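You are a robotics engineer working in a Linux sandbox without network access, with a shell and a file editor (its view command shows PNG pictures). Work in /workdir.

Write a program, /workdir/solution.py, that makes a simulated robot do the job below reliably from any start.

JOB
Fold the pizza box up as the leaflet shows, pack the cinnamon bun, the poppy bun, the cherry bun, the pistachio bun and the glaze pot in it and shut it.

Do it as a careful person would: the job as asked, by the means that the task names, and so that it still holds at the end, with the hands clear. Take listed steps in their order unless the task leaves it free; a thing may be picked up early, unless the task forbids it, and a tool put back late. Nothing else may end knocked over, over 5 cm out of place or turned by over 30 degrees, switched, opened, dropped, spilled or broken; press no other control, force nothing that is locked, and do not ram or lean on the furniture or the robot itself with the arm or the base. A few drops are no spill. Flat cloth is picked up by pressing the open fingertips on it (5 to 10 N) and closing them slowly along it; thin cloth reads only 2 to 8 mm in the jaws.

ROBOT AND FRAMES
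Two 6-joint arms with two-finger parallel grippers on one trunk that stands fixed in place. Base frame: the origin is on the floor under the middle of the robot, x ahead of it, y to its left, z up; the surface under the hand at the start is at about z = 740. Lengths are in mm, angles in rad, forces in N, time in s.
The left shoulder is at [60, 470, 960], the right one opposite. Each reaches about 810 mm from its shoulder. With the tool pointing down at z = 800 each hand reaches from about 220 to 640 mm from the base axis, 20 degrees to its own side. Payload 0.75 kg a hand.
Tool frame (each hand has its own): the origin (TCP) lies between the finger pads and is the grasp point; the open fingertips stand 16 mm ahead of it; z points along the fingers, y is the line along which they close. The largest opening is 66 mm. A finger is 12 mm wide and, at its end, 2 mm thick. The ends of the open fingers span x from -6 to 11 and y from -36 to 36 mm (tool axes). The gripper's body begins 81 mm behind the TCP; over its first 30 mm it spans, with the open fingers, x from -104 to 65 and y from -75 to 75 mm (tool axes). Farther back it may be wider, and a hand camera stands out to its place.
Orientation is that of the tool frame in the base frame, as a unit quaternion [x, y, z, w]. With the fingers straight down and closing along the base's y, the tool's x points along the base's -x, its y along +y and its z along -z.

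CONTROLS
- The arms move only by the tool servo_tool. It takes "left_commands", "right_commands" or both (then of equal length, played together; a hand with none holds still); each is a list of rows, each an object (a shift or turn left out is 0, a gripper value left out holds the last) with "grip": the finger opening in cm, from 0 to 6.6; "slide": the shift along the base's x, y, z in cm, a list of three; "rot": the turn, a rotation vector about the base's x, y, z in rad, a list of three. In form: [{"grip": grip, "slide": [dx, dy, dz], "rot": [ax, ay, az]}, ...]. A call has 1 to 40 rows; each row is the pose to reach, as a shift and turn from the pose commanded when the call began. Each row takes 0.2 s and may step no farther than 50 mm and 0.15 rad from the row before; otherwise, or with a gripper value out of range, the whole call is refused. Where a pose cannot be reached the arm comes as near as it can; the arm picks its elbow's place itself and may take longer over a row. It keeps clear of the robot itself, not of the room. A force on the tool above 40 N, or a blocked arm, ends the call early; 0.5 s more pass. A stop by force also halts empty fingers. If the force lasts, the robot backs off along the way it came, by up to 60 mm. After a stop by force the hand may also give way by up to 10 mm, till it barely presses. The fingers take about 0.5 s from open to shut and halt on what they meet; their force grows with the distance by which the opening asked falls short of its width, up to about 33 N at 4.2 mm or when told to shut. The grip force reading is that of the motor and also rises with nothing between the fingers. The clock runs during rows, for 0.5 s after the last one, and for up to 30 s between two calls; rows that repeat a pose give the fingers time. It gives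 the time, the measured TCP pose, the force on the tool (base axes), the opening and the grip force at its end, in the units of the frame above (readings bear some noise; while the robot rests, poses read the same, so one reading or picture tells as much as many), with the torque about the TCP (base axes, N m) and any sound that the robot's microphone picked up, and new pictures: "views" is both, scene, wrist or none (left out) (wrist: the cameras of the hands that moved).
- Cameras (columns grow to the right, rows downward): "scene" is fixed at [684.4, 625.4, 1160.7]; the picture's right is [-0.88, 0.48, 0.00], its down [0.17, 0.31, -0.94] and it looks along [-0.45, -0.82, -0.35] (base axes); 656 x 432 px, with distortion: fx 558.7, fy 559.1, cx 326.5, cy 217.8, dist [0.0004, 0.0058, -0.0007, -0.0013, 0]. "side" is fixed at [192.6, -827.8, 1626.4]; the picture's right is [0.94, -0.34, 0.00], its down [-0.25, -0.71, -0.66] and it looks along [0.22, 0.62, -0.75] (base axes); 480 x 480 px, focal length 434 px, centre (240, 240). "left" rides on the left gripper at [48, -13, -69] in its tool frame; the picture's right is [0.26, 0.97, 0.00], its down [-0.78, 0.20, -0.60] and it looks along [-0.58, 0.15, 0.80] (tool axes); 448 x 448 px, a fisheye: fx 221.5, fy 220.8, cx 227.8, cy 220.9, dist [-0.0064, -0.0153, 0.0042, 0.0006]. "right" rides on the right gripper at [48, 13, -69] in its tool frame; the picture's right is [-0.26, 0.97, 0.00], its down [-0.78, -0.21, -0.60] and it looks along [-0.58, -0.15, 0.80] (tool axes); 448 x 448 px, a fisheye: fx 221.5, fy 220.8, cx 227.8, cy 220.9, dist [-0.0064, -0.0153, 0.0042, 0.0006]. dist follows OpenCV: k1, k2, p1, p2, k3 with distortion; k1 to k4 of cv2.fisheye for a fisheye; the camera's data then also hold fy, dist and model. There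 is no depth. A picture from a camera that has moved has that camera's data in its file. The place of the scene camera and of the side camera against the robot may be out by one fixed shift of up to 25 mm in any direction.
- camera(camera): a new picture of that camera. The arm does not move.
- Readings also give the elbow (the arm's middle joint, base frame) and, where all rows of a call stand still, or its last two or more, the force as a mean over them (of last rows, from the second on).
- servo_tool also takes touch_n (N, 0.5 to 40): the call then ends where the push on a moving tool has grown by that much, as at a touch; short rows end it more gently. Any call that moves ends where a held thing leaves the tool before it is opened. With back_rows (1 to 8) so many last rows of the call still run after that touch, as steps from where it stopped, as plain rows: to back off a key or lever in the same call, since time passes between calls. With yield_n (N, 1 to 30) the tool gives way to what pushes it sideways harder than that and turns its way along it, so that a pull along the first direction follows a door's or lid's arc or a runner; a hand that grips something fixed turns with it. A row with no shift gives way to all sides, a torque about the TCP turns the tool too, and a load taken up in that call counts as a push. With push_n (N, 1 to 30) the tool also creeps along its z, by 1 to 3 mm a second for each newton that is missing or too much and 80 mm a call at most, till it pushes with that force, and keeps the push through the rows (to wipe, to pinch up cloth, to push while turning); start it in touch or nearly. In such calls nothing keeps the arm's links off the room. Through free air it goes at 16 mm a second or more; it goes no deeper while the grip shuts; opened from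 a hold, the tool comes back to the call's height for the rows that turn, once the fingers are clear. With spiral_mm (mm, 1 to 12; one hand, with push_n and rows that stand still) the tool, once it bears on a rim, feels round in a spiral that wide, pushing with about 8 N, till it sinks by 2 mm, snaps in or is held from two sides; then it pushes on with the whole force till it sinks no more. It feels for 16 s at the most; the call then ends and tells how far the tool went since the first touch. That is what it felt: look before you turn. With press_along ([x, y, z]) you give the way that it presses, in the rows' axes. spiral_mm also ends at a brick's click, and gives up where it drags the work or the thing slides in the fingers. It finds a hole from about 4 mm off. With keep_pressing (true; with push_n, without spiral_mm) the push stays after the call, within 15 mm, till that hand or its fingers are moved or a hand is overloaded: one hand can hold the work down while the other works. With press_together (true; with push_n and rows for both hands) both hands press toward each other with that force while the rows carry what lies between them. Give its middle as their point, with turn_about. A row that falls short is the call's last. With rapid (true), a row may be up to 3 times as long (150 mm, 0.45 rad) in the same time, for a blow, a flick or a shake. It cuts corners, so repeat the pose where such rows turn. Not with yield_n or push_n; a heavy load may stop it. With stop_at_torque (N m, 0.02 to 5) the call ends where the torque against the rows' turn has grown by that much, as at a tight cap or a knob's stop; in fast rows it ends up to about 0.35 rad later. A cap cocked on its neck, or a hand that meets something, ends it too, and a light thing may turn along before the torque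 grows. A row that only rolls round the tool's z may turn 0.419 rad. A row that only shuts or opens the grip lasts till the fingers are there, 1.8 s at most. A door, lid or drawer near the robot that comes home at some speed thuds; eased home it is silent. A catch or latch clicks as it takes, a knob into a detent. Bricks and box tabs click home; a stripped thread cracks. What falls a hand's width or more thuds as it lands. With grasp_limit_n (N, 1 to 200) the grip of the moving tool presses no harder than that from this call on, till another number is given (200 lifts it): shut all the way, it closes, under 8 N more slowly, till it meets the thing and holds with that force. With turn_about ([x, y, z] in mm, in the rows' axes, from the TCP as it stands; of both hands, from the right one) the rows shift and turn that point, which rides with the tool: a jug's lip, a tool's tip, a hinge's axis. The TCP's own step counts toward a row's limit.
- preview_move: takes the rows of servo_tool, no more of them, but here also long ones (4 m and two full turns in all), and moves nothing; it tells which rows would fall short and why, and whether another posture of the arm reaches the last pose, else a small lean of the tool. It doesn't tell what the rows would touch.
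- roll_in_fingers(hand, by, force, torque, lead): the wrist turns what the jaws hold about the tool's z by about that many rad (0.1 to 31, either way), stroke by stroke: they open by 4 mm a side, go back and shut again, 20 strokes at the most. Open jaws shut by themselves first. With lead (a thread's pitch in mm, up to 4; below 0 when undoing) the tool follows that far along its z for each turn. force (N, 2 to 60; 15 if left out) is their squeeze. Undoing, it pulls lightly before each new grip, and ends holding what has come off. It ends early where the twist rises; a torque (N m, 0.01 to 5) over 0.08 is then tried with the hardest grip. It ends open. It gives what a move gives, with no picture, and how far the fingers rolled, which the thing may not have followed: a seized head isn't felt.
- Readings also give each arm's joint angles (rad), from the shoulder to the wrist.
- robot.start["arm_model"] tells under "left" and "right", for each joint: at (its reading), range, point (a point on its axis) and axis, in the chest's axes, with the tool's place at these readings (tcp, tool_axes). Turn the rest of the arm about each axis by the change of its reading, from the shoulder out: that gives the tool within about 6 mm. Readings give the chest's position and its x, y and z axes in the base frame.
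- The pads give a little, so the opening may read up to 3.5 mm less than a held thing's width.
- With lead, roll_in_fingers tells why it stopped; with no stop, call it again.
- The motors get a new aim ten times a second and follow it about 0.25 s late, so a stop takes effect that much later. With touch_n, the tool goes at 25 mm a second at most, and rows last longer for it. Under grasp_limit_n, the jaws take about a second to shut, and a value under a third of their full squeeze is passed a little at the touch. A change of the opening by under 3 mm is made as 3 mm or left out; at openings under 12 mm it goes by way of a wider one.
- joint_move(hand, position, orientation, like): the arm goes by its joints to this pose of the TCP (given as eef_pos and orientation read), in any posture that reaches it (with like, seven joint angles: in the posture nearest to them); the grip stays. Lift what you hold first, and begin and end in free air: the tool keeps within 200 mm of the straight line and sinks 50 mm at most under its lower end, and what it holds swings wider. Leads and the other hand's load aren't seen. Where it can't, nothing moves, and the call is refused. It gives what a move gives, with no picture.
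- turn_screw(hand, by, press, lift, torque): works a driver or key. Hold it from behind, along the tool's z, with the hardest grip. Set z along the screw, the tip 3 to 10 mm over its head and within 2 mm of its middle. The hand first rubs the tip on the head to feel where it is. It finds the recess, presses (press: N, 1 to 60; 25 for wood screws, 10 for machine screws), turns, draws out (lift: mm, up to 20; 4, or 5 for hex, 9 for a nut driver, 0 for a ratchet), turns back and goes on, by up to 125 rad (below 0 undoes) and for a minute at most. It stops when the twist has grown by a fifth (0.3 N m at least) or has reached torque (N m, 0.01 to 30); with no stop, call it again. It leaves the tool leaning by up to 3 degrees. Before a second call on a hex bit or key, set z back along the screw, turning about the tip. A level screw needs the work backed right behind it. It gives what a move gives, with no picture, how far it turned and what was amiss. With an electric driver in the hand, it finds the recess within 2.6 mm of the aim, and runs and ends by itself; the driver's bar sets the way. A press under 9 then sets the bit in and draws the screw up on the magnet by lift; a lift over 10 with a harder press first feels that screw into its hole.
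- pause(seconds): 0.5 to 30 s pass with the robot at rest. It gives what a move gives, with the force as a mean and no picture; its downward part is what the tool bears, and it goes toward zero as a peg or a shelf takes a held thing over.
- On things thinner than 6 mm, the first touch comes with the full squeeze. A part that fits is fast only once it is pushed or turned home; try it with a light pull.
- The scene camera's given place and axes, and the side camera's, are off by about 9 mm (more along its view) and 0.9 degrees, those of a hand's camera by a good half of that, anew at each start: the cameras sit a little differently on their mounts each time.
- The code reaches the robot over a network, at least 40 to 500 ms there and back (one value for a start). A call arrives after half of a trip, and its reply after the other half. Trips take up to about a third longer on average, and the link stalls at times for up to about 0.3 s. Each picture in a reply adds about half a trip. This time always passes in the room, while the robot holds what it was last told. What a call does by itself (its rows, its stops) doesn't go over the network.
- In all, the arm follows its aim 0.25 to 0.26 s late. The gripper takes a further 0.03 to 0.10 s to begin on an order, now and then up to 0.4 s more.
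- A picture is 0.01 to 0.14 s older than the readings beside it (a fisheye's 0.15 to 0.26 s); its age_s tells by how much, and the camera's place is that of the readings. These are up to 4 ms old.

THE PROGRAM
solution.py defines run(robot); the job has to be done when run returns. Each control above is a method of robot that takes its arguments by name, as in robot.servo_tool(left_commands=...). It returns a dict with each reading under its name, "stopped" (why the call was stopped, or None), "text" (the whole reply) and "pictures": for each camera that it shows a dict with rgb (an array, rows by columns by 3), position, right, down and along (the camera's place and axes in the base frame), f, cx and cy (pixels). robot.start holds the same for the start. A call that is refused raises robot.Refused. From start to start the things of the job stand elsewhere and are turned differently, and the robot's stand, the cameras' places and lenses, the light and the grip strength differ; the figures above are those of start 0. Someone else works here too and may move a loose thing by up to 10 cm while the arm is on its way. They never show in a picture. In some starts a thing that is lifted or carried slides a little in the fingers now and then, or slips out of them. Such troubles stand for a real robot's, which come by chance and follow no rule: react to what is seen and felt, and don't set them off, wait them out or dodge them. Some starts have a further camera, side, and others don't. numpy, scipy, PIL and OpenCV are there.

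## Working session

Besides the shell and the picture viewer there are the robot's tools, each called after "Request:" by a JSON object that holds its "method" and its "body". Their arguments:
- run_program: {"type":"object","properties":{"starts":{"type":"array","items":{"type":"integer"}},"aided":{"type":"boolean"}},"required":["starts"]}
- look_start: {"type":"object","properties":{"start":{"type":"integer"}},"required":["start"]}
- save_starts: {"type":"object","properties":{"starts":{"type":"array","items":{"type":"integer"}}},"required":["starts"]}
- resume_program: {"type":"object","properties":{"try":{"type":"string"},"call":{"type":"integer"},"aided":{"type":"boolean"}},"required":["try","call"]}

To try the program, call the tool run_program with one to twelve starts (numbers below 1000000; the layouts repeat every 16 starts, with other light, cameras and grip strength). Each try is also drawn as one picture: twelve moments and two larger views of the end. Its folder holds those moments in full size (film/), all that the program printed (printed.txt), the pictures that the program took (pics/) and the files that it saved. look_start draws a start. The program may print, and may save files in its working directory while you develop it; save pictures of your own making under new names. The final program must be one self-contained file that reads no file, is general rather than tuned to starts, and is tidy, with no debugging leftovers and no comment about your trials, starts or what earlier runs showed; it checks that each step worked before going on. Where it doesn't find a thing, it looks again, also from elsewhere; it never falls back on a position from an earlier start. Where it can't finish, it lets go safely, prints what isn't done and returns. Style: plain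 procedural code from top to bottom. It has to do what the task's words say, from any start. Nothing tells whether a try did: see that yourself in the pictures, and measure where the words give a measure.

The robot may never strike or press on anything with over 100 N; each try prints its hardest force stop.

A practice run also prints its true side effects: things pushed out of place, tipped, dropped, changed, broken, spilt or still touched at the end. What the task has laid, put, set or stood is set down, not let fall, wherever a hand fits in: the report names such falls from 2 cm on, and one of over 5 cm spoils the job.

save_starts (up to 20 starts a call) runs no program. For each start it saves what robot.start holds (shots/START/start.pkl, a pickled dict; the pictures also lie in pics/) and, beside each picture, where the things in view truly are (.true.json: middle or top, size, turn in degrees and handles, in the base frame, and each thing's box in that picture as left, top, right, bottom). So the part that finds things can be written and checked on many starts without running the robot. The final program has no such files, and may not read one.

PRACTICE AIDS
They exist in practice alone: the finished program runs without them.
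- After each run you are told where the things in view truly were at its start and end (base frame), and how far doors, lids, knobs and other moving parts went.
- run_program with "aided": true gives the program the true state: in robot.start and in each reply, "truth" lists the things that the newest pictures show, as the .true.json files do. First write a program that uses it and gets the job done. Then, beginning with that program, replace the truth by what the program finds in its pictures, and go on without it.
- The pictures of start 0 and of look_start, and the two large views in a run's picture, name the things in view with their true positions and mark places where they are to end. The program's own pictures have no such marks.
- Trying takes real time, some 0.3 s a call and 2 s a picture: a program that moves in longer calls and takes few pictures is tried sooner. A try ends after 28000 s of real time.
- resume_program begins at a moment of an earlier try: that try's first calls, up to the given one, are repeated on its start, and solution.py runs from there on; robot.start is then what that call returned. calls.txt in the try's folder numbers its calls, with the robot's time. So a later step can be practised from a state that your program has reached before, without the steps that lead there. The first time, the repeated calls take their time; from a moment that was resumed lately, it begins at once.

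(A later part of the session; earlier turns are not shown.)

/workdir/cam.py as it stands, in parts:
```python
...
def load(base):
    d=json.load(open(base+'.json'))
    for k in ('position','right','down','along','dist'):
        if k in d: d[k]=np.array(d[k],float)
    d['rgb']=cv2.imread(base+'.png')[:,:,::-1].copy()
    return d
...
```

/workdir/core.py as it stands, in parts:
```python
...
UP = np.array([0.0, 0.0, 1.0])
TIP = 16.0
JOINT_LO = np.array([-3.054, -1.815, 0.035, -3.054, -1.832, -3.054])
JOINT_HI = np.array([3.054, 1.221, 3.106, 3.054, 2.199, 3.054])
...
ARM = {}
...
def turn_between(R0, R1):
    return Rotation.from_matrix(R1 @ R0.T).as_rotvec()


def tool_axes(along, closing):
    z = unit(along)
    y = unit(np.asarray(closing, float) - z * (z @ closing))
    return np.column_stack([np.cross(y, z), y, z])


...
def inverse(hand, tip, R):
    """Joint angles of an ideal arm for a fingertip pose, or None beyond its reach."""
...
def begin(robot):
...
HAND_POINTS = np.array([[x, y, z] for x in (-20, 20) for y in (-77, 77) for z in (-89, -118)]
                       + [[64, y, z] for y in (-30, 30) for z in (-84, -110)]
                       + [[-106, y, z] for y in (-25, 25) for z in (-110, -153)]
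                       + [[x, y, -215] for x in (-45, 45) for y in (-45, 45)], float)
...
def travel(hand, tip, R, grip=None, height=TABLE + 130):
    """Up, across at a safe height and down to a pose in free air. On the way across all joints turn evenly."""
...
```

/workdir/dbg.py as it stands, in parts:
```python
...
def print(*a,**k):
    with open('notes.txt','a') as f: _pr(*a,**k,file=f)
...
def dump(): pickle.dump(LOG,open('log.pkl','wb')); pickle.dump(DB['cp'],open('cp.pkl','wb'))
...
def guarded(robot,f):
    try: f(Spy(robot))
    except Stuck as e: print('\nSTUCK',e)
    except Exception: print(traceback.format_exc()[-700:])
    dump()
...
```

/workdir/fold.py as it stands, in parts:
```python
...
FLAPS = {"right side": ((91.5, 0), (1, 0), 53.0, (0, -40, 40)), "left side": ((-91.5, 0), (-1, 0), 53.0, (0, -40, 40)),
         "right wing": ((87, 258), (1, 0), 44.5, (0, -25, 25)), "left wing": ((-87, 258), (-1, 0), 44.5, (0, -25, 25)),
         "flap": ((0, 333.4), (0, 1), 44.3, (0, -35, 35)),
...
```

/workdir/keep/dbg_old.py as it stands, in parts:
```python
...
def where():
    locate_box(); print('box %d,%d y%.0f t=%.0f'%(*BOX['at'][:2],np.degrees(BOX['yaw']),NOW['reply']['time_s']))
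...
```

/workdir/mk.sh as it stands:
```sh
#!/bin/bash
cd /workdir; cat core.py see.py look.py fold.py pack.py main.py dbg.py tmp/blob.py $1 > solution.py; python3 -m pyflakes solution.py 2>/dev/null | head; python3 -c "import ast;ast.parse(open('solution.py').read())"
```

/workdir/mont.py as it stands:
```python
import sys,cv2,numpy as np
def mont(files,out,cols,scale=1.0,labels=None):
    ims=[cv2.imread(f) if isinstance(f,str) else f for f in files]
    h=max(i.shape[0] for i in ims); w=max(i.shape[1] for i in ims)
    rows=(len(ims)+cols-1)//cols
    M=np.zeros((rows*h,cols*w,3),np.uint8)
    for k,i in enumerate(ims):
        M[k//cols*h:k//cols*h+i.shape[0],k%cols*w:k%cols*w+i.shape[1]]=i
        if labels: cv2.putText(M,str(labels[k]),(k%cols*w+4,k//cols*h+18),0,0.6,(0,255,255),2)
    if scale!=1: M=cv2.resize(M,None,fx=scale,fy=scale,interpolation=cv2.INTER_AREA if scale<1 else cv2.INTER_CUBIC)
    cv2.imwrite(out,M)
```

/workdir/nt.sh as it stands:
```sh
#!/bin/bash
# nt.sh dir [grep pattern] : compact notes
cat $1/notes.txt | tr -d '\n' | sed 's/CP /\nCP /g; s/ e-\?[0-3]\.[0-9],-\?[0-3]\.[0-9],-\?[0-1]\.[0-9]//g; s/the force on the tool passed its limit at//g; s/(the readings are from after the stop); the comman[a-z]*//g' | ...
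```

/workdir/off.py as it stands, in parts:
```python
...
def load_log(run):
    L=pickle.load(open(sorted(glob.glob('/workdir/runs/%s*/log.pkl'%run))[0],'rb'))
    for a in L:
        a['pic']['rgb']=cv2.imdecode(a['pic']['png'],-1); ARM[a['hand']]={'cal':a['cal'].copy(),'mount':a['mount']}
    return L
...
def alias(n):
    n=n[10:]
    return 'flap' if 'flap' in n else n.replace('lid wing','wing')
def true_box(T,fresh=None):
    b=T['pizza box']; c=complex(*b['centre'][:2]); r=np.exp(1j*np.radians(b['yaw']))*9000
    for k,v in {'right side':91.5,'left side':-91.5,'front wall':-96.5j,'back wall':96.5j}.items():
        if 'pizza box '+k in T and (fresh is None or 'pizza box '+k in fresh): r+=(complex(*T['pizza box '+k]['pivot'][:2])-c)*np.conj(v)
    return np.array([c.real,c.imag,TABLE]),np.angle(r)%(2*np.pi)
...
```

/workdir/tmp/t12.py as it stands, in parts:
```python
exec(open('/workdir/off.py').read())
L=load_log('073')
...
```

```bash
cd /workdir; for s in 96 97 101; do echo "== $s"; ./nt.sh runs/075_start$s | cut -c1-2600; echo; done
```

```text
== 96
43 40 43 40 44 36 42 43 43 43 45 44 43 [96. 97. 98. 98. 99.] cal [-0.2 -0.2  0.3  2.1 -0.7  0.9] [ 0.3 -0.6  0.5  1.3 -2.9  9.7] [ 0.3 -0.3  0.2] gauge [-1.   4.1] 0.4 
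CP raise_sides call 58 t=159 box 429,-171 y186 |rs 0(0) [room -6,0.13>40 to 396,-282 y186] | g0.6 c-3 t-12=16 |rs 16(16) c-5 t-4=66 |rs 35(34) r3.7=77 o=140 |rs 84(82) |ls -0(0) g-0.1 g0.6 c-1 t-14=0 |ls -0(0) g-0.1 g1.1 c-1 t-14=1 |ls 1(1) g0.2 c-2 t-15=0 |ls -0(0) g0.4 c-9 t-13=0 |ls 2(1) g0.5 c-8 t-8=36 |ls 18(17) c0 t-5=67 |ls 37(37) r2.0=90 o=142 |ls 85(84) 
CP turn_ears_in call 244 t=644 box 366,-264 y185 |rfe -3(-1) [room 84,0.00>82 to 384,-264 y180] | e145/83 |rfe 86(86) rs 82(82) |lfe -1(-1) e143/84 |lfe 85(85) ls 83(82) |lbe -2(-1) e145/84 |lbe 85(86) ls 83(83) |rbe 1(-1) e147/82 |rbe 85(86) rs 82(82) 
CP roll_front call 350 t=889 box 383,-263 y180 |wt 1(-0) g-0.0 g0.8 c-0 t-12=1/-1 |wt 0(0) g-0.4 g1.2 c-1 t-1=27/15 |wt 11(10) c-1 t-4=52/11 |wt 26(26) c-1 t-17=100/10 |wt 57(57) 
CP roll call 420 t=1093 box 382,-285 y179 [room -98,-1.00>25 to 306,-156 y174] | 59 52 59 64 58 57 59 53 60 63 54 60 [ 92.  97.  99. 100. 101.] cal [-0.2 -0.3 -0.4 -0.4  0.8 -2.2] [-5.2  3.  -3.6 -6.4 -1.3  2.8] [ 0.1 -0.2  0.7] | 
CP roll2 call 479 t=1249 box 306,-155 y174 w2.0-0/58/-0 69/35/-4 37/54/0 F-1:52/54/0 F7:69/54/0 F5:90/53/0 F-5:90/52/0 F6:88/58/2 F5:91/58/4 F7:91/62/11 F12:91/61/29 F15:91/54/51 F5:90/97/50 ~ F-8:89/96/65 w20.1 g17:89/92/70 w19.0 g24:89/88/75 w18.4 g22:89/86/78 w18.0 g22:89/85/80 w17.7 g21:89/84/81 w17.3 g20:89/84/82 S w18.0 z16.7 F15 89/82/84 [] w17.3 g7:89/83/83 w16.3 g14:89/80/87 w13.9 g27:89/76/95 w12.2 g27:89/72/101 w9.2 g16:90/69/109 S w8.8 z17.0 F16 90/80/100 ['click, click'] |fw 90(90) f96/2 
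CP raise_lid_flaps call 538 t=1368 box 306,-160 y174 |f 3(0) [room -21,0.10>41 to 330,-162 y180] SHORT ["right hand out of reach, approached as far as the arm can: row 26 (row 26: the arm would meet the robot's body; short by 7.0 mm an"] | [room -21,0.10>41 to 330,-162 y180] SHORT ["right hand out of reach, approached as far as the arm can: row 29 (row 29: the arm would meet the robot's body; short by 3.0 mm an"] | [room -21,0.10>41 to 330,-162 y180] SHORT ["right hand out of reach, approached as far as the arm can: row 29 (row 29: the arm would meet the robot's body; short by 7.0 mm an"] | g-0.0 g0.8 c-1 t-15=16 |f 16(16) [room -21,0.12>40 to 330,-150 y180] SHORT ["right hand out of reach, approached as far as the arm can: row 32 (row 32: the arm would meet the robot's body; short by 4.0 mm an"] | [room -21,0.12>40 to 330,-150 y180] SHORT ["right hand out of reach, approached as far as the arm can: row 29 (row 29: the arm would meet the robot's body; short by 3.0 mm an"] | [room -21,0.12>40 to 330,-150 y180] SHORT ["right hand out of reach, approached as far as the arm can: row 29 (row 29: the arm would meet the robot's body; short by 5.0 mm an"] | c-1 t1=81 |f 46(45) [room -21,0.12>40 to 330,-144 y180] SHORT ["right hand out of reach, approached as far as the arm can: row 32 (row 32: the arm would meet the robot's body; short by 6.0 mm an"] | [room -22,0.12>40 to 330,-150 y180] SHORT ["right hand out of reach, approached as far as the arm can: row 29 (row 29: the arm would meet the robot's body; short by 7.0 mm an"] | [room -22,0.12>40 to 330,-150 y180] SHORT ["right hand out of reach, approached as far as the arm can: row 29 (row 29: the arm would meet the robot's body; short by 7.0 mm an"] | r2.0=89 o=143 |f 85(84) |rw 7(0) [room -96,-0.31>43 to 414,-342 y180] SHORT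 ["right hand out of reach, approached as far as the arm can: row 4 (row 4: the arm would meet the robot's body; short by 9.0 mm and "] | f22/7 e129.8,-211.9,7.9 | f33/7 e129.8,-211.9,7.8 | f45/7 e129.8,-211.9,7.8 Stopped, as the box is not to be seen. Not done: folding the lid's wings and flap, packing the buns and the pot, shutting the box.

== 97
48 50 46 50 43 49 47 44 46 44 47 47 54 [96. 97. 98. 98. 98.] cal [-0.1  0.  -0.1  1.2 -1.5 -2.5] [-0.4 -0.5 -1.1 -3.3 -5.7 10. ] [-0.4  0.1 -0.5] gauge [3.9 2.5] 0.3 
CP raise_sides call 55 t=110 box 350,-190 y179 |rs 0(0) [room -9,-0.22>40 to 402,-198 y179] | g0.8 c-3 t-15=16 |rs 17(16) c-7 t-3=67 |rs 35(35) r2.0=88 o=141 |rs 85(83) |ls 0(1) g-0.1 g1.5 c-1 t-13=15 |ls 15(15) c1 t-5=64 |ls 34(33) r2.0=90 o=141 |ls 82(83) 
CP turn_ears_in call 171 t=371 box 395,-200 y179 |rfe -1(-1) e145/83 |rfe 86(85) rs 82(82) |lfe -3(-1) e144/84 |lfe 86(85) ls 83(82) |lbe -2(-1) e144/84 |lbe 83(85) ls 83(82) |rbe 2(-1) e146/83 |rbe 84(86) rs 83(82) 
CP roll_front call 268 t=557 box 396,-204 y181 |wt 0(-0) [room 32,-0.04>58 to 372,-228 y180] | g0.4 c-1 t0=27/14 |wt 10(9) c-1 t-4=47/14 |wt 22(24) c-0 t-16=97/10 ~ |wt 46(47) r1.7=84/6 o=96/8 |wt 57(57) 
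CP roll call 357 t=770 box 374,-252 y183 [room -66,-1.00>43 to 330,-138 y180] | 61 64 59 68 66 64 55 59 60 58 57 61 [ 97.  98.  98.  99. 100.] cal [-0.3 -0.4  0.5 -0.1 -0.1 -0.6] [ 1.   1.5 -2.2 -0.2 -2.2  2.8] [ 0.5 -0.2  0.2] | 
CP roll2 call 419 t=907 box 329,-142 y181 w2.0-0/59/-1 68/36/-4 36/54/1 F-1:49/54/1 F4:70/54/1 F6:91/54/1 F-8:92/53/1 F4:92/57/1 F5:92/58/2 F8:92/65/8 F17:92/66/14 F21:92/66/20 F28:92/66/23 F24:91/74/13 SHORT ['stopped in row 2 (left hand):  40 N '] |fw 53(51) wt 65(65) iw -1(10) [room 31,-0.14>44 to 348,-132 y180] | F5:61/56/10 F3:77/56/10 F5:89/53/10 F-6:90/52/9 F6:86/56/9 F5:90/56/9 F5:91/62/15 F10:91/61/31 F5:89/86/44 F6:88/96/51 F-3:89/97/63 w20.8 g30:89/92/70 w19.5 g26:89/88/76 w18.2 g29:89/83/83 w17.8 g28:89/82/84 w17.2 g27:89/81/86 w16.5 g24:89/79/89 S w16.5 z16.3 F19 89/78/91 [] ~ w16.5 g0:90/70/109 w12.9 g1:90/69/109 w10.6 g2:90/70/109 w8.6 g13:90/70/110 S w8.6 z18.5 F18 90/78/103 ['click, click'] |fw 92(90) 
CP raise_lid_flaps call 525 t=1079 box 347,-141 y181 |f 2(0) g0.1 g1.3 c0 t-14=17 |f 19(17) c-2 t-0=80 |f 46(44) r1.7=90 o=143 |f 86(84) |rw 4(0) [room -35,-0.22>41 to 426,-114 y180] | g0.5 c-1 t-14=18 |rw 20(18) c-6 t1=78 |rw 42(42) r2.0=89 o=147 |rw 88(87) |lw 2(0) g0.2 c-1 t-15=17 |lw 18(17) c0 t-5=70 |lw 37(36) r2.0=89 o=144 |lw 86(85) f101/2 r1.7=90 o=144 |lw 87(86) [room 58,0.16>8 to 300,-54 y180] | f87/7 [room 5,0.15>8 to 300,-54 y180] 
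CP pack call 732 t=1556 box 298,-53 y182 {0.83 }cin:-1,0,-0 {0.80 }pis:-0,-0,-0 {0.82 }pop:-1,-0,-0 {0.84 }che:-0,1,-0 {0.95 }gla:-0,0,-0  [cin l 0.107 l-0.42] (0.77 1.4,-0.5)cin:1,-0,0 w45.9 g0.5 (0.82 0.5,3.2)cin:-1,-1,0  [pop l 0.107 l-0.42] (0.83 0.1,0.6)pop:-1,1,-0 w46.2 g0.1 (0.77 1.4,0.4)pop:0,0,0  [che l 0.114 l0.15] (0.86 1.0,-0.1)che:1,0,-0 w46.2 g0.1 (0.74 1.0,-0.4)che:0,-0,-0  [pis l 0.116 l0.15] (0.86 0.4,0.6)pis:0,1,-0 w46.2 g0.1 (0.80 1.5,0.2)pis:1,0,0  [gla l 0.113 l-0.15] (0.98 -1.6,1.0)gla:-2,2,-0 w39.3 g8.5 (0.98 3.1,1.4)gla:-2,1,0 
CP close_box call 885 t=1780 box 298,-53 y182 | f93/2 lift:0/9/84/86/86 SHORT ['right hand out of reach, approached as far as the arm can: row 6 (row 6: the arm would meet the other arm; short by 16.0 mm and 0.'] SHORT ['right hand out of reach, approached as far as the arm can: row 5 (row 5: the arm would meet the other arm; short by 17.0 mm and 0.'] SHORT ['right hand out of reach, approached as far as the arm can: row 1 (row 1: the arm would meet the other arm; short by 6.0 mm and 0.0'] SHORT ['left hand out of reach, approached as far as the arm can: row 1 (row 1: the arm would meet the other arm; short by 5.0 mm and 0.01'] SHORT ['left hand out of reach, approached as far as the arm can: row 1 (row 1: the arm would meet the other arm; short by 29.0 mm and 0.0'] |bw 20(22) l 2(-2) f96/2 118:22/23/84/86/86 135:22/43/84/87/86 145:22/53/84/88/87 155:22/63/91/88/88 163:22/69/100/88/88 172:22/80/106/88/88 out:22/82/95/88/88 press:22/92/89/88/88 off:22/92/89/88/88 |l 86(92) 
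CP end call 945 t=1903 box 304,-51 y182 

== 101
54 53 57 53 52 53 49 47 49 48 52 55 46 [ 96.  98.  98.  99. 100.] cal [-0.1 -0.3  0.4  1.1 -0.5 -0.4] [ 0.2  0.  -0.   0.6 -5.7 10.1] [-0.3 -0.   0.1] gauge [-1.4  3.5] 0.2 
CP raise_sides call 58 t=171 box 446,-104 y194 |rs -0(0) [room -8,0.00>36 to 486,-384 y194] | g1.4 c-9 t-6=36 |rs 20(18) c-9 t-2=69 |rs 36(36) [room 36,-0.01>35 to 486,-384 y194] | r1.9=86 o=141 |rs 84(83) |ls 1(1) g0.6 c-1 t-16=16 |ls 17(16) c1 t-7=68 |ls 33(32) r1.9=89 o=141 |ls 84(83) 
CP turn_ears_in call 193 t=521 box 462,-383 y197 |rfe -1(-1) e146/83 |rfe 87(86) rs 81(82) |lfe -1(-1) e144/84 |lfe 86(85) ls 83(82) |lbe -2(-1) e144/85 |lbe 85(85) ls 83(83) |rbe 2(-1) e149/82 |rbe 88(88) rs 81(82) 
CP roll_front call 291 t=744 box 464,-384 y197 |wt 1(-0) g-0.2 g1.0 c-1 t-15=3/-1 |wt 3(2) g0.3 c-1 t-8=26/12 |wt 9(8) c-1 t-2=49/14 |wt 23(24) c-5 t-0=74/12 |wt 39(40) r1.9=79/11 o=95/10 |wt 55(56) 
CP roll call 376 t=978 box 478,-423 y198 [room -271,-1.00>44 to 420,-90 y180] | 55 61 51 56 62 50 55 59 51 59 59 56 [ 98.  99.  99. 100. 100.] cal [ 0.1 -0.3  0.6 -1.3 -2.6 -1.1] [-12.    0.8  -1.3  -2.    5.6   9.7] [-0.   0.1  0.3] | 
CP roll2 call 438 t=1157 box 419,-92 y181 w1.90/56/1 64/39/-3 34/55/1 F1:49/55/1 F5:67/54/1 F6:88/53/1 F-6:87/53/1 F4:88/58/2 F5:91/60/4 F7:91/64/12 F12:91/63/29 F5:88/87/43 F8:89/97/50 F0:89/94/67 w20.8 g20:89/93/68 w20.2 g31:89/91/71 w19.8 g30:89/90/72 w19.5 g29:89/89/74 w19.5 g29:89/88/75 w19.2 g28:89/88/76 S w19.2 z19.2 F20 89/86/79 [] w18.2 g12:89/77/92 w14.1 g8:89/71/102 w11.2 g5:90/70/108 w9.0 g9:90/72/109 S w9.0 z5.4 F16 90/80/100 ['click, click'] |fw 92(90) 
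CP raise_lid_flaps call 491 t=1265 box 419,-91 y181 |f 2(0) g0.3 c-5 t-8=35 |f 16(16) c-4 t-2=78 |f 43(41) r1.9=90 o=142 |f 86(84) |rw 2(0) [room -21,0.13>44 to 486,-84 y180] | g1.4 c-6 t-7=37 |rw 19(17) [room 68,-0.00>44 to 486,-84 y180] | c-8 t-1=68 |rw 37(36) [room 61,0.02>38 to 480,-78 y180] | r1.9=88 o=143 |rw 86(85) |lw 5(1) g0.6 c-1 t-12=17 |lw 20(17) c-1 t-4=70 |lw 34(32) r1.9=89 o=146 |lw 87(86) f97/2 [room 97,0.18>6 to 378,24 y180] | [room 4,0.22>6 to 378,24 y180] 
CP pack call 704 t=1825 box 380,25 y180 {0.86 }cin:-1,-0,-0 {0.82 }pis:0,1,-0 {0.84 }che:-0,0,0 {0.81 }pop:-1,-0,-0 {0.97 }gla:-1,0,-0  [cin l 0.112 l0.15] (0.91 0.7,0.1)cin:-0,-0,-0 w45.8 g0.3 (0.89 0.1,-3.2)cin:-1,-1,-0  [pop l 0.113 l-0.30] (0.79 0.3,-0.9)pop:-1,-1,-0 w46.1 g0.8 (0.82 -0.0,-0.5)pop:0,-1,-0  [che l 0.113 l0.15] (0.89 -0.6,0.3)che:-1,1,0 w46.1 g1.1 (0.80 0.3,-3.9)che:-0,-3,0  [pis l 0.117 l0.15] (0.89 -1.8,-0.2)pis:-1,1,-0 w46.1 g0.3 (0.84 1.0,1.2)pis:1,-1,-0  [gla l 0.109 l-0.15] (0.97 -1.2,0.5)gla:-2,1,-0 w39.4 g8.0 (0.98 -0.7,2.5)gla:1,-0,0 
CP close_box call 856 t=2103 box 380,25 y180 | f92/2 lift:-0/10/79/84/86 |bw 21(22) l -0(-2) 118:22/27/79/84/86 135:22/40/79/84/86 145:22/40/79/81/86 SHORT ['stopped in row 6 (right hand):  40 N '] |l 90(31) f69/7 e-15.3,-13.2,-4.3 |bw 21(42) l -0(18) fnan/7 e-33.8,-13.0,-4.5 |bw 21(42) l -0(18) f71/7 e-33.9,-13.0,-4.5 |bw 47(42) l 17(18) f74/7 e-267.6,78.8,-45.6 |l 90(27) f32/7 e-66.9,-35.9,-20.3 |bw 47(25) l 17(13) f61/7 e-127.5,39.7,-19.4 |bw 76(25) l 35(16) f75/7 e-52.1,29.2,-0.3 118:27/25/68/76/82 135:28/25/68/76/82 145:28/25/68/76/82 155:28/25/68/76/82 163:28/25/68/76/82 172:28/25/68/76/82 out:28/25/68/76/82 press:28/25/68/76/82 off:28/25/68/76/82 |l 90(21) f64/7 e-51.8,19.3,1.0 |bw 41(26) l 38(16) f102/5 e-24.2,120.2,-15.0 |l 90(16) f49/7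 e38.5,118.3,-22.0 |bw 37(22) l 52(15) f82/7 e-113.4,206.2,-34.2 Stopped, as the lid does not stay shut. Not done: shutting the box.
```

```bash
cd /workdir; grep -n "out of reach" runs/075_start96/calls.txt | head -3 | cut -c1-400; python3 - <<'E'
exec(open('/workdir/off.py').read())
for r in ('075_start97','075_start101','073'):
    L=load_log(r); print(r)
    last=None
    for x in L:
        A={alias(k):t['now'] for k,t in x['truth'].items() if 'now' in t}
        row=tuple(round(A.get(k,-1),1) for k in ('right side','left side','right wing','left wing','flap'))
        if A.get('front wall',0)>85 and (last is None or np.abs(np.subtract(row,last)).max()>.5) and A.get('left wing',0)>70 : print(x['call'],x['tag'],row,end=' | '); last=row
    print()
E
```

```text
075_start97
697 left wing (91.2, 88.7, 86.3, 85.2, 83.8) | 714 left wing (91.2, 88.7, 86.3, 86.0, 83.8) | 728 front wall (91.2, 90.6, 86.3, 86.0, 83.8) | 915 lid (90.1, 89.5, 86.2, 86.0, 83.8) | 941 floor (90.0, 89.5, 88.1, 88.0, 88.7) | 
075_start101
686 left wing (91.3, 88.7, 84.3, 86.5, 79.0) | 882 lid (91.1, 88.8, 83.7, 86.5, 79.0) | 902 floor (88.7, 88.8, 76.0, 86.3, 79.0) | 908 lid (88.7, 88.8, 76.0, 86.3, 104.0) | 911 lid (88.7, 88.8, 76.0, 86.3, 84.7) | 935 floor (89.3, 89.3, 76.0, 82.4, 107.4) | 938 floor (89.2, 89.3, 76.0, 82.3, 84.7) | 941 lid (89.2, 89.2, 76.0, 82.3, 113.0) | 944 lid (89.2, 89.2, 76.0, 82.3, 60.7) | 947 lid (89.2, 89.2, 76.0, 82.3, 67.9) | 982 lid (89.2, 89.2, 76.0, 82.3, 84.5) | 985 lid (89.2, 89.2, 76.0, 82.3, 61.4) | 997 floor (89.2, 89.2, 76.0, 82.3, 68.0) | 
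073
4 right wing (91.1, 91.4, 83.2, 83.9, 83.6) | 35 right wing (91.1, 91.4, 87.8, 83.8, 83.5) | 56 left wing (91.0, 91.4, 87.7, 85.6, 83.5) | 96 lid (90.3, 90.0, 87.7, 85.5, 83.5) | 118 floor (90.3, 89.9, 88.1, 88.1, 88.4) | 
```

```bash
cd /workdir
cat > tmp/r.py <<'E'
def probe(robot):
    begin(robot); rng=np.random.default_rng(1); out=[]; h='right'
    travel(h,np.array([400,-250,900.]),tool_axes(-UP,(0,1,0))); p0,R0=ARM[h]['sent']
    while len(out)<420:
        t=rng.uniform(0,1)**1.3*1.0; d=rng.uniform(0,2*np.pi); hd=rng.uniform(0,2*np.pi); y=rng.uniform(-520,-20); z=rng.choice([743,770,800,850]); g=rng.choice([0,3,6.6])
        R=tool_axes([np.sin(t)*np.cos(d),np.sin(t)*np.sin(d),-np.cos(t)],(np.cos(hd),np.sin(hd),0))
        xs=np.arange(420,139,-10); qs=[inverse(h,np.array([x,y,z]),R) for x in xs]
        ok=[q is not None and min((q-JOINT_LO).min(),(JOINT_HI-q).min())>.1 and q[4]>.25 for q in qs]
        if not all(ok[:22]) or np.abs(np.diff(qs[:22],axis=0)).max()>1 or abs(qs[0][5])>2.4: continue
        rows=[{'slide':((np.array([x,y,z])-TIP*R[:,2]-p0)/10).tolist(),'rot':turn_between(R0,R).tolist(),'grip':float(g)} for x in xs]
        try: o=robot.preview_move(right_commands=rows)['text']
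        except robot.Refused as e: o='REF '+str(e)
        out.append((y,z,R,g,o))
    pickle.dump(out,open('probe.pkl','wb'))
def run(robot): guarded(robot,probe)
E
./mk.sh tmp/r.py
```

```text
(no output)
```

Request:
{"method": "run_program", "body": {"starts": [96], "aided": true}}

```text
start 96: the program ran to its end; ended at 154 s after 423 calls; force stops 0; side effects: none; picture: runs/076_start96/film.png
truly, at the start (base frame, mm): pizza box middle [431.0, -176.0, 741.0], turned -175.0 degrees; cinnamon bun middle [328.0, 72.0, 762.0]; pizza box inside top [431.0, -178.0, 743.0], turned -175.0 degrees; poppy bun middle [294.0, 156.0, 762.0]; cherry bun middle [412.0, 106.0, 762.0]; pistachio bun middle [377.0, 189.0, 762.0]; glaze pot middle [495.0, 140.0, 764.0], turned -68.0 degrees; pizza box right side middle [313.0, -187.0, 741.0], turned to 0.0 degrees (shut 90.0, open 0.0); pizza box front wall middle [419.0, -54.0, 741.0], turned to -0.0 degrees (shut 90.0, open 0.0); pizza box right front ear middle [302.0, -65.0, 741.0], turned to -0.0 degrees (shut 90.0, open 0.0); pizza box wall top middle [416.0, -24.0, 741.0], turned to -0.0 degrees (shut 90.0, open 0.0); pizza box back wall middle [442.0, -299.0, 741.0], turned to -0.0 degrees (shut 90.0, open 0.0); pizza box right back ear middle [325.0, -309.0, 741.0], turned to 0.0 degrees (shut 90.0, open 0.0); pizza box left side middle [548.0, -165.0, 741.0], turned to 0.0 degrees (shut 90.0, open 0.0); pizza box inner wall middle [414.0, 5.0, 741.0], turned to 0.0 degrees (shut 90.0, open 0.0); pizza box left front ear middle [537.0, -43.0, 741.0], turned to -0.0 degrees (shut 90.0, open 0.0)
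truly, at the end (base frame, mm): pizza box middle [431.0, -176.0, 741.0], turned -175.0 degrees; cinnamon bun middle [328.0, 72.0, 762.0]; pizza box inside top [431.0, -178.0, 743.0], turned -175.0 degrees; poppy bun middle [294.0, 156.0, 762.0]; cherry bun middle [412.0, 106.0, 762.0]; pistachio bun middle [377.0, 189.0, 762.0]; glaze pot middle [495.0, 140.0, 764.0], turned -68.0 degrees; pizza box back wall middle [442.0, -299.0, 741.0], turned to -0.0 degrees (shut 90.0, open 0.0); pizza box right back ear middle [325.0, -309.0, 741.0], turned to 0.0 degrees (shut 90.0, open 0.0); pizza box right side middle [313.0, -187.0, 741.0], turned to 0.0 degrees (shut 90.0, open 0.0); pizza box left back ear middle [560.0, -287.0, 741.0], turned to 0.0 degrees (shut 90.0, open 0.0); pizza box left side middle [548.0, -165.0, 741.0], turned to 0.0 degrees (shut 90.0, open 0.0); pizza box lid middle [453.0, -417.0, 741.0], turned to 0.0 degrees (shut 90.0, open 0.0); pizza box right lid wing middle [346.0, -430.0, 741.0], turned to 0.0 degrees (shut 90.0, open 0.0); pizza box front wall middle [419.0, -54.0, 741.0], turned to -0.0 degrees (shut 90.0, open 0.0); pizza box right front ear middle [302.0, -65.0, 741.0], turned to -0.0 degrees (shut 90.0, open 0.0)
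truly, parts that move: pizza box right side turns from 90 (shut) to 0 (open) degrees: 0 at the start, 0 to 0 on the way, 0 at the end; pizza box front wall turns from 90 (shut) to 0 (open) degrees: -0 at the start, -0 to -0 on the way, -0 at the end; pizza box right front ear turns from 90 (shut) to 0 (open) degrees: -0 at the start, -0 to -0 on the way, -0 at the end; pizza box wall top turns from 90 (shut) to 0 (open) degrees: -0 at the start, -0 to -0 on the way, -0 at the end; pizza box back wall turns from 90 (shut) to 0 (open) degrees: -0 at the start, -0 to -0 on the way, -0 at the end; pizza box right back ear turns from 90 (shut) to 0 (open) degrees: 0 at the start, 0 to 0 on the way, 0 at the end; pizza box left side turns from 90 (shut) to 0 (open) degrees: 0 at the start, 0 to 0 on the way, 0 at the end; pizza box inner wall turns from 90 (shut) to 0 (open) degrees: 0 at the start, 0 to 0 on the way, 0 at the end
```

```bash
cd /workdir && python3 - <<'E'
import pickle,re,collections
D=pickle.load(open('runs/076_start96/probe.pkl','rb'))
print(len(D)); print(D[0][4][:700]); print(collections.Counter(re.sub(r'[-\d.]+','#',d[4])[:110] for d in D).most_common(4))
E
```

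```text
420
right hand would fall short: row 16, 17, 18, 19, 20, 21, 22, 23, 24, 25, 26, 27, 28, 29 (row 16: the arm would meet the robot's body; short by 6.0 mm and 0.0 rad; no clear posture reaches the last pose from here)
[("right hand would fall short: row #, #, #, #, #, #, #, #, # (row #: the arm would meet the robot's body; short ", 58), ('every row is in reach', 57), ("right hand would fall short: row #, #, #, #, #, #, #, #, #, # (row #: the arm would meet the robot's body; sho", 52), ("right hand would fall short: row #, #, #, #, #, #, # (row #: the arm would meet the robot's body; short by # m", 39)]
```

```bash
cd /workdir && cat > tmp/t13.py <<'E'
exec(open('/workdir/off.py').read())
D=pickle.load(open('runs/076_start96/probe.pkl','rb')); ARM['right']={'cal':np.zeros(15)}
S=[]
for y,z,R,g,o in D:
    m=re.search(r"\(row (\d+): the arm would meet the robot's body; short by ([\d.]+) mm and ([\d.]+)",o)
    if m: S.append((np.array([430-10*int(m[1])+min(float(m[2]),10),y,z]),R,g))
    elif 'every' in o: S.append((np.array([135,y,z]),R,g))
def free(tip,R):
    P=tip+HAND_POINTS@R.T
    return min(np.maximum(P[:,0]-180,P[:,2]-845).min(),np.hypot(P[:,0]-60,np.abs(P[:,1])-470).min()-120)
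E_=[]
for tip,R,g in S:
    x=next((x for x in range(420,134,-1) if free(np.r_[x,tip[1:]],R)<0),135); E_.append(tip[0]-x)
E_=np.array(E_); print(len(S),np.percentile(E_,[0,5,25,50,75,90,95,99,100]))
for i in np.argsort(-E_)[:25]:
    tip,R,g=S[i]; print(E_[i],tip,g,'z',np.round(R[:,2],2).tolist(),'x',np.round(R[:,0],2).tolist())
pickle.dump(S,open('tmp/S.pkl','wb'))
E
python3 tmp/t13.py
```

```text
402 [-103.   -41.   -13.8   -1.    31.8   85.    98.8  112.   125. ]
125.0 [ 260.  -213.7  800. ] 6.6 z [0.36, -0.34, -0.87] x [0.09, -0.91, 0.4]
115.0 [250.  -37.8 770. ] 3.0 z [0.09, 0.01, -1.0] x [-0.4, 0.92, -0.02]
115.0 [ 250. -241.  800.] 0.0 z [0.32, -0.14, -0.94] x [-0.73, -0.66, -0.16]
113.0 [ 248.  -245.5  800. ] 3.0 z [0.37, -0.09, -0.92] x [-0.74, 0.58, -0.35]
112.0 [ 247. -160.  770.] 6.6 z [0.18, 0.01, -0.98] x [0.78, -0.6, 0.14]
110.0 [ 245.  -173.2  800. ] 3.0 z [0.29, -0.05, -0.96] x [0.69, -0.69, 0.24]
109.0 [ 244.  -142.5  770. ] 0.0 z [0.05, 0.01, -1.0] x [0.13, -0.99, -0.0]
105.0 [ 240.  -231.7  770. ] 6.6 z [0.0, 0.0, -1.0] x [0.58, -0.81, -0.0]
105.0 [ 240.  -263.5  770. ] 3.0 z [-0.03, 0.03, -1.0] x [-0.57, -0.82, -0.01]
105.0 [ 240.  -213.8  770. ] 3.0 z [0.0, 0.07, -1.0] x [-0.54, -0.84, -0.06]
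105.0 [ 240. -148.  770.] 6.6 z [-0.0, -0.0, -1.0] x [0.3, -0.95, 0.0]
105.0 [ 240.  -161.1  800. ] 3.0 z [0.16, 0.21, -0.97] x [0.16, -0.97, -0.18]
104.0 [239. -63. 770.] 6.6 z [-0.05, -0.05, -1.0] x [0.35, -0.94, 0.03]
104.0 [ 239.  -192.1  770. ] 6.6 z [-0.04, 0.05, -1.0] x [-0.21, 0.98, 0.06]
104.0 [ 239.  -141.4  770. ] 0.0 z [0.08, -0.05, -1.0] x [-0.83, 0.55, -0.1]
104.0 [ 239.  -126.3  770. ] 3.0 z [-0.02, -0.15, -0.99] x [-0.1, -0.98, 0.15]
103.0 [ 238.  -109.9  800. ] 6.6 z [0.07, 0.33, -0.94] x [-0.13, -0.93, -0.33]
103.0 [ 238.  -151.7  770. ] 3.0 z [0.05, -0.03, -1.0] x [-0.84, 0.54, -0.06]
101.0 [ 236.  -186.1  800. ] 3.0 z [0.09, 0.07, -0.99] x [-0.24, 0.97, 0.05]
100.0 [ 235.  -187.6  800. ] 6.6 z [0.11, 0.1, -0.99] x [-0.04, 0.99, 0.1]
99.0 [234.  -41.4 770. ] 6.6 z [-0.11, -0.03, -0.99] x [-0.3, -0.95, 0.06]
95.0 [ 230.  -175.7  800. ] 3.0 z [-0.0, 0.0, -1.0] x [-0.37, 0.93, 0.0]
95.0 [230.  -93.7 800. ] 3.0 z [-0.0, -0.35, -0.94] x [-0.12, -0.93, 0.35]
95.0 [ 230.  -260.2  800. ] 3.0 z [0.08, 0.1, -0.99] x [-0.53, -0.84, -0.13]
95.0 [ 230.  -270.5  770. ] 3.0 z [-0.18, -0.06, -0.98] x [0.35, -0.94, -0.01]
```

```bash
cd /workdir && cat > tmp/t14.py <<'E'
exec(open('/workdir/off.py').read())
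S=pickle.load(open('tmp/S.pkl','rb'))
for z in (743,770,800,850):
    print(z,[(int(t[0]),int(t[1]),int(np.degrees(np.arctan2(R[1,0],R[0,0])))) for t,R,g in S if t[2]==z and R[2,2]<-.985][:16])
T=np.array([s[0] for s in S]); Rs=np.array([s[1] for s in S]); xs=np.arange(420,134,-1.)
def limit(p):
    X,Z=180,p[0]; out=np.full(len(S),135.)
    for c in p[1:].reshape(-1,4):
        P=T*[0,1,1]+Rs@c[:3]; dz=np.maximum(P[:,2]-Z,0); r=c[3]
        reach=np.where(dz<r,np.sqrt(np.maximum(r*r-dz*dz,0)),-8*(dz-r)); out=np.maximum(out,X+reach-P[:,0])
    return out
rng=np.random.default_rng(0)
for n in (2,3,4,5):
    best=None
    for k in range(60):
        p0=np.r_[rng.uniform(830,900),np.c_[rng.normal(0,40,(n,2)),-rng.uniform(0,200,n),rng.uniform(20,70,n)].ravel()]
        f=least_squares(lambda p:limit(p)-T[:,0],p0,loss='soft_l1',f_scale=3,max_nfev=60)
        if best is None or f.cost<best.cost: best=f
    e=limit(best.x)-T[:,0]; print(n,np.percentile(e,[0,1,5,25,50,75,95,99,100]),best.x[0],best.x[1:].reshape(-1,4).round().tolist())
for i in np.argsort(e)[:8]: print(e[i],T[i],Rs[i][:,2].round(2).tolist(),Rs[i][:,0].round(2).tolist())
E
python3 tmp/t14.py
```

```text
743 [(258, -138, -177), (259, -133, -75), (245, -220, 123), (224, -398, 160), (249, -319, -74), (239, -271, -74), (234, -297, -79), (236, -41, 173), (240, -43, -114), (250, -325, -70), (254, -265, 110), (236, -353, -37), (255, -282, -121), (250, -292, -63), (246, -146, -156), (250, -55, -108)]
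770 [(234, -41, -107), (227, -82, -147), (250, -37, 113), (250, -518, 84), (236, -454, -63), (239, -141, 146), (239, -126, -95), (219, -88, -16), (230, -393, 61), (259, -496, 102), (230, -333, -74), (229, -176, 90), (240, -231, -54), (240, -263, -124), (217, -282, 169), (209, -176, -9)]
800 [(226, -187, -118), (220, -264, 145), (206, -85, -8), (230, -102, 122), (224, -248, 129), (198, -119, 175), (227, -76, -57), (230, -457, -151), (197, -353, 176), (220, -20, -43), (230, -260, -122), (208, -126, -24), (219, -145, -141), (229, -228, 109), (220, -432, -160), (230, -291, 113)]
850 [(135, -332, 149), (194, -453, 166), (135, -195, 119), (135, -215, -167), (210, -412, -51), (135, -300, 95), (135, -190, -74), (135, -79, -130), (135, -264, -48), (135, -222, 85), (214, -444, 99), (135, -201, 115), (135, -33, 110), (205, -407, 142), (216, -466, 100), (176, -517, 170)]
2 [-124.7  -85.   -48.8   -4.9   -0.     4.6   23.3   35.2   69.5] 833.8090115201437 [[-6.0, -1.0, -51.0, 52.0], [-13.0, -1.0, -104.0, 71.0]]
3 [-141.   -81.   -50.    -6.7    0.     3.4   12.6   27.8   36.9] 841.5364080507454 [[4.0, 36.0, -32.0, 20.0], [-3.0, -31.0, -35.0, 24.0], [-17.0, -3.0, -116.0, 71.0]]
4 [-141.   -81.   -50.    -4.8    0.     2.6   16.6   29.4   39.7] 839.0213969789351 [[-58.0, -13.0, -133.0, 46.0], [-4.0, -30.0, -32.0, 24.0], [2.0, 31.0, -26.0, 19.0], [-8.0, 1.0, -98.0, 66.0]]
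5 [-141.   -82.   -49.1   -4.5    0.     2.5   10.7   15.4   30.3] 837.9310132837193 [[-68.0, -18.0, -137.0, 40.0], [-0.0, 29.0, -65.0, 34.0], [-6.0, -27.0, -44.0, 33.0], [-0.0, 13.0, -112.0, 57.0], [1.0, 27.0, -23.0, 19.0]]
-141.0 [ 276.  -461.7  850. ] [0.4, -0.26, -0.88] [0.78, -0.4, 0.48]
-94.0 [ 229.  -454.4  850. ] [0.19, 0.01, -0.98] [-0.63, 0.76, -0.12]
-92.0 [ 227.  -513.3  850. ] [0.21, 0.29, -0.93] [-0.2, -0.92, -0.33]
-85.0 [ 220.  -434.5  850. ] [0.05, 0.39, -0.92] [-0.27, -0.88, -0.38]
-82.0005747447187 [ 250.  -497.5  850. ] [0.34, 0.17, -0.93] [-0.14, -0.97, -0.22]
-81.0 [ 216.  -466.6  850. ] [0.04, 0.01, -1.0] [-0.19, 0.98, 0.01]
-81.0 [ 216.  -416.5  850. ] [0.04, 0.0, -1.0] [0.55, -0.83, 0.02]
-79.0 [ 214.  -444.3  850. ] [-0.03, -0.0, -1.0] [-0.17, 0.99, 0.0]
```

```bash
cd /workdir && cat > tmp/t15.py <<'E'
exec(open('/workdir/off.py').read())
S=pickle.load(open('tmp/S.pkl','rb'))
T=np.array([s[0] for s in S]); Rs=np.array([s[1] for s in S]); G=np.array([s[2] for s in S])
def limit(p,sp):
    X,Z,RB,XB=p[:4]; out=np.full(len(S),135.)
    for c in sp:
        P=T*[0,1,1]+Rs@c[:3]; dz=np.maximum(P[:,2]-Z,0); r=c[3]
        reach=np.where(dz<r,np.sqrt(np.maximum(r*r-dz*dz,0)),-8*(dz-r)); out=np.maximum(out,X+reach-P[:,0])
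        dy=np.abs(P[:,1]+470); dz=np.maximum(P[:,2]-XB,0); rr=RB+np.where(dz<r,np.sqrt(np.maximum(r*r-dz*dz,0)),-8*(dz-r))
        out=np.maximum(out,60+np.where(dy<rr,np.sqrt(np.maximum(rr*rr-dy*dy,0)),-8*(dy-rr))-P[:,0])
    return out
def spheres(p):
    a=p[4:]
    return np.array([[a[0],a[1],a[2],a[3]],[a[0],-a[1],a[2],a[3]],[a[4],a[5],a[6],a[7]],[a[4],-a[5],a[6],a[7]],[a[8],0,a[9],a[10]],[a[11],0,a[12],a[13]],[0,0,a[14],a[15]]])
rng=np.random.default_rng(0); res=[]
for k in range(120):
    p0=np.r_[180,rng.uniform(820,860),rng.uniform(80,130),rng.uniform(900,1000),0,30,-30,25,0,45,-95,35,-70,-130,40,40,-100,30,-200,40]+rng.normal(0,8,20)
    def r(p):
        e=limit(p,spheres(p))-T[:,0]; return np.r_[np.where(e<0,2*e,e),(p[0]-180)*3]
    f=least_squares(r,p0,loss='soft_l1',f_scale=4,max_nfev=80); res.append((f.cost,f.x))
res.sort(key=lambda a:a[0])
for c,x in res[:3]:
    e=limit(x,spheres(x))-T[:,0]; print(np.percentile(e,[0,1,5,25,50,75,95,99,100]),x[:4],spheres(x).round().astype(int).tolist())
x=res[0][1]; e=limit(x,spheres(x))-T[:,0]
for i in np.argsort(e)[:6]: print(e[i],T[i],G[i],Rs[i][:,2].round(2).tolist(),Rs[i][:,0].round(2).tolist())
E
python3 tmp/t15.py
```

```text
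[-34.   -9.   -4.5  -0.4   1.    4.7  10.3  16.2  56.2] [173.1 834.  103.5 897.7] [[0, 34, -26, 25], [0, -34, -26, 25], [0, 30, -92, 51], [0, -30, -92, 51], [-82, 0, -135, 37], [56, 0, -96, 13], [0, 0, -171, 44]]
[-34.   -8.3  -4.6  -0.4   1.    4.8  10.2  16.   56.1] [173.6 834.8 104.3 897.9] [[0, 34, -26, 24], [0, -34, -26, 24], [-1, 29, -93, 51], [-1, -29, -93, 51], [-82, 0, -135, 36], [55, 0, -97, 13], [0, 0, -175, 43]]
[-34.   -8.4  -4.7  -0.4   1.    4.8   9.9  15.9  56.2] [174.2 834.9 104.8 898.1] [[0, 35, -25, 23], [0, -35, -25, 23], [-1, 29, -92, 51], [-1, -29, -92, 51], [-81, 0, -135, 37], [52, 0, -98, 14], [0, 0, -174, 42]]
-34.0 [169.  -88.1 850. ] 0.0 [0.19, -0.41, -0.89] [-0.87, 0.35, -0.35]
-25.555106456800218 [ 170.  -108.4  850. ] 3.0 [0.11, -0.43, -0.9] [-0.9, 0.35, -0.28]
-10.669131030465536 [ 240.  -508.5  770. ] 0.0 [0.07, 0.18, -0.98] [-0.99, 0.12, -0.05]
-9.018837493613631 [ 258.  -509.3  800. ] 6.6 [0.27, -0.24, -0.93] [-0.9, -0.4, -0.16]
-8.985035917077198 [ 245.  -173.2  800. ] 3.0 [0.29, -0.05, -0.96] [0.69, -0.69, 0.24]
-8.520087401461836 [ 246.  -511.5  800. ] 3.0 [0.22, 0.2, -0.96] [-0.95, -0.16, -0.25]
```

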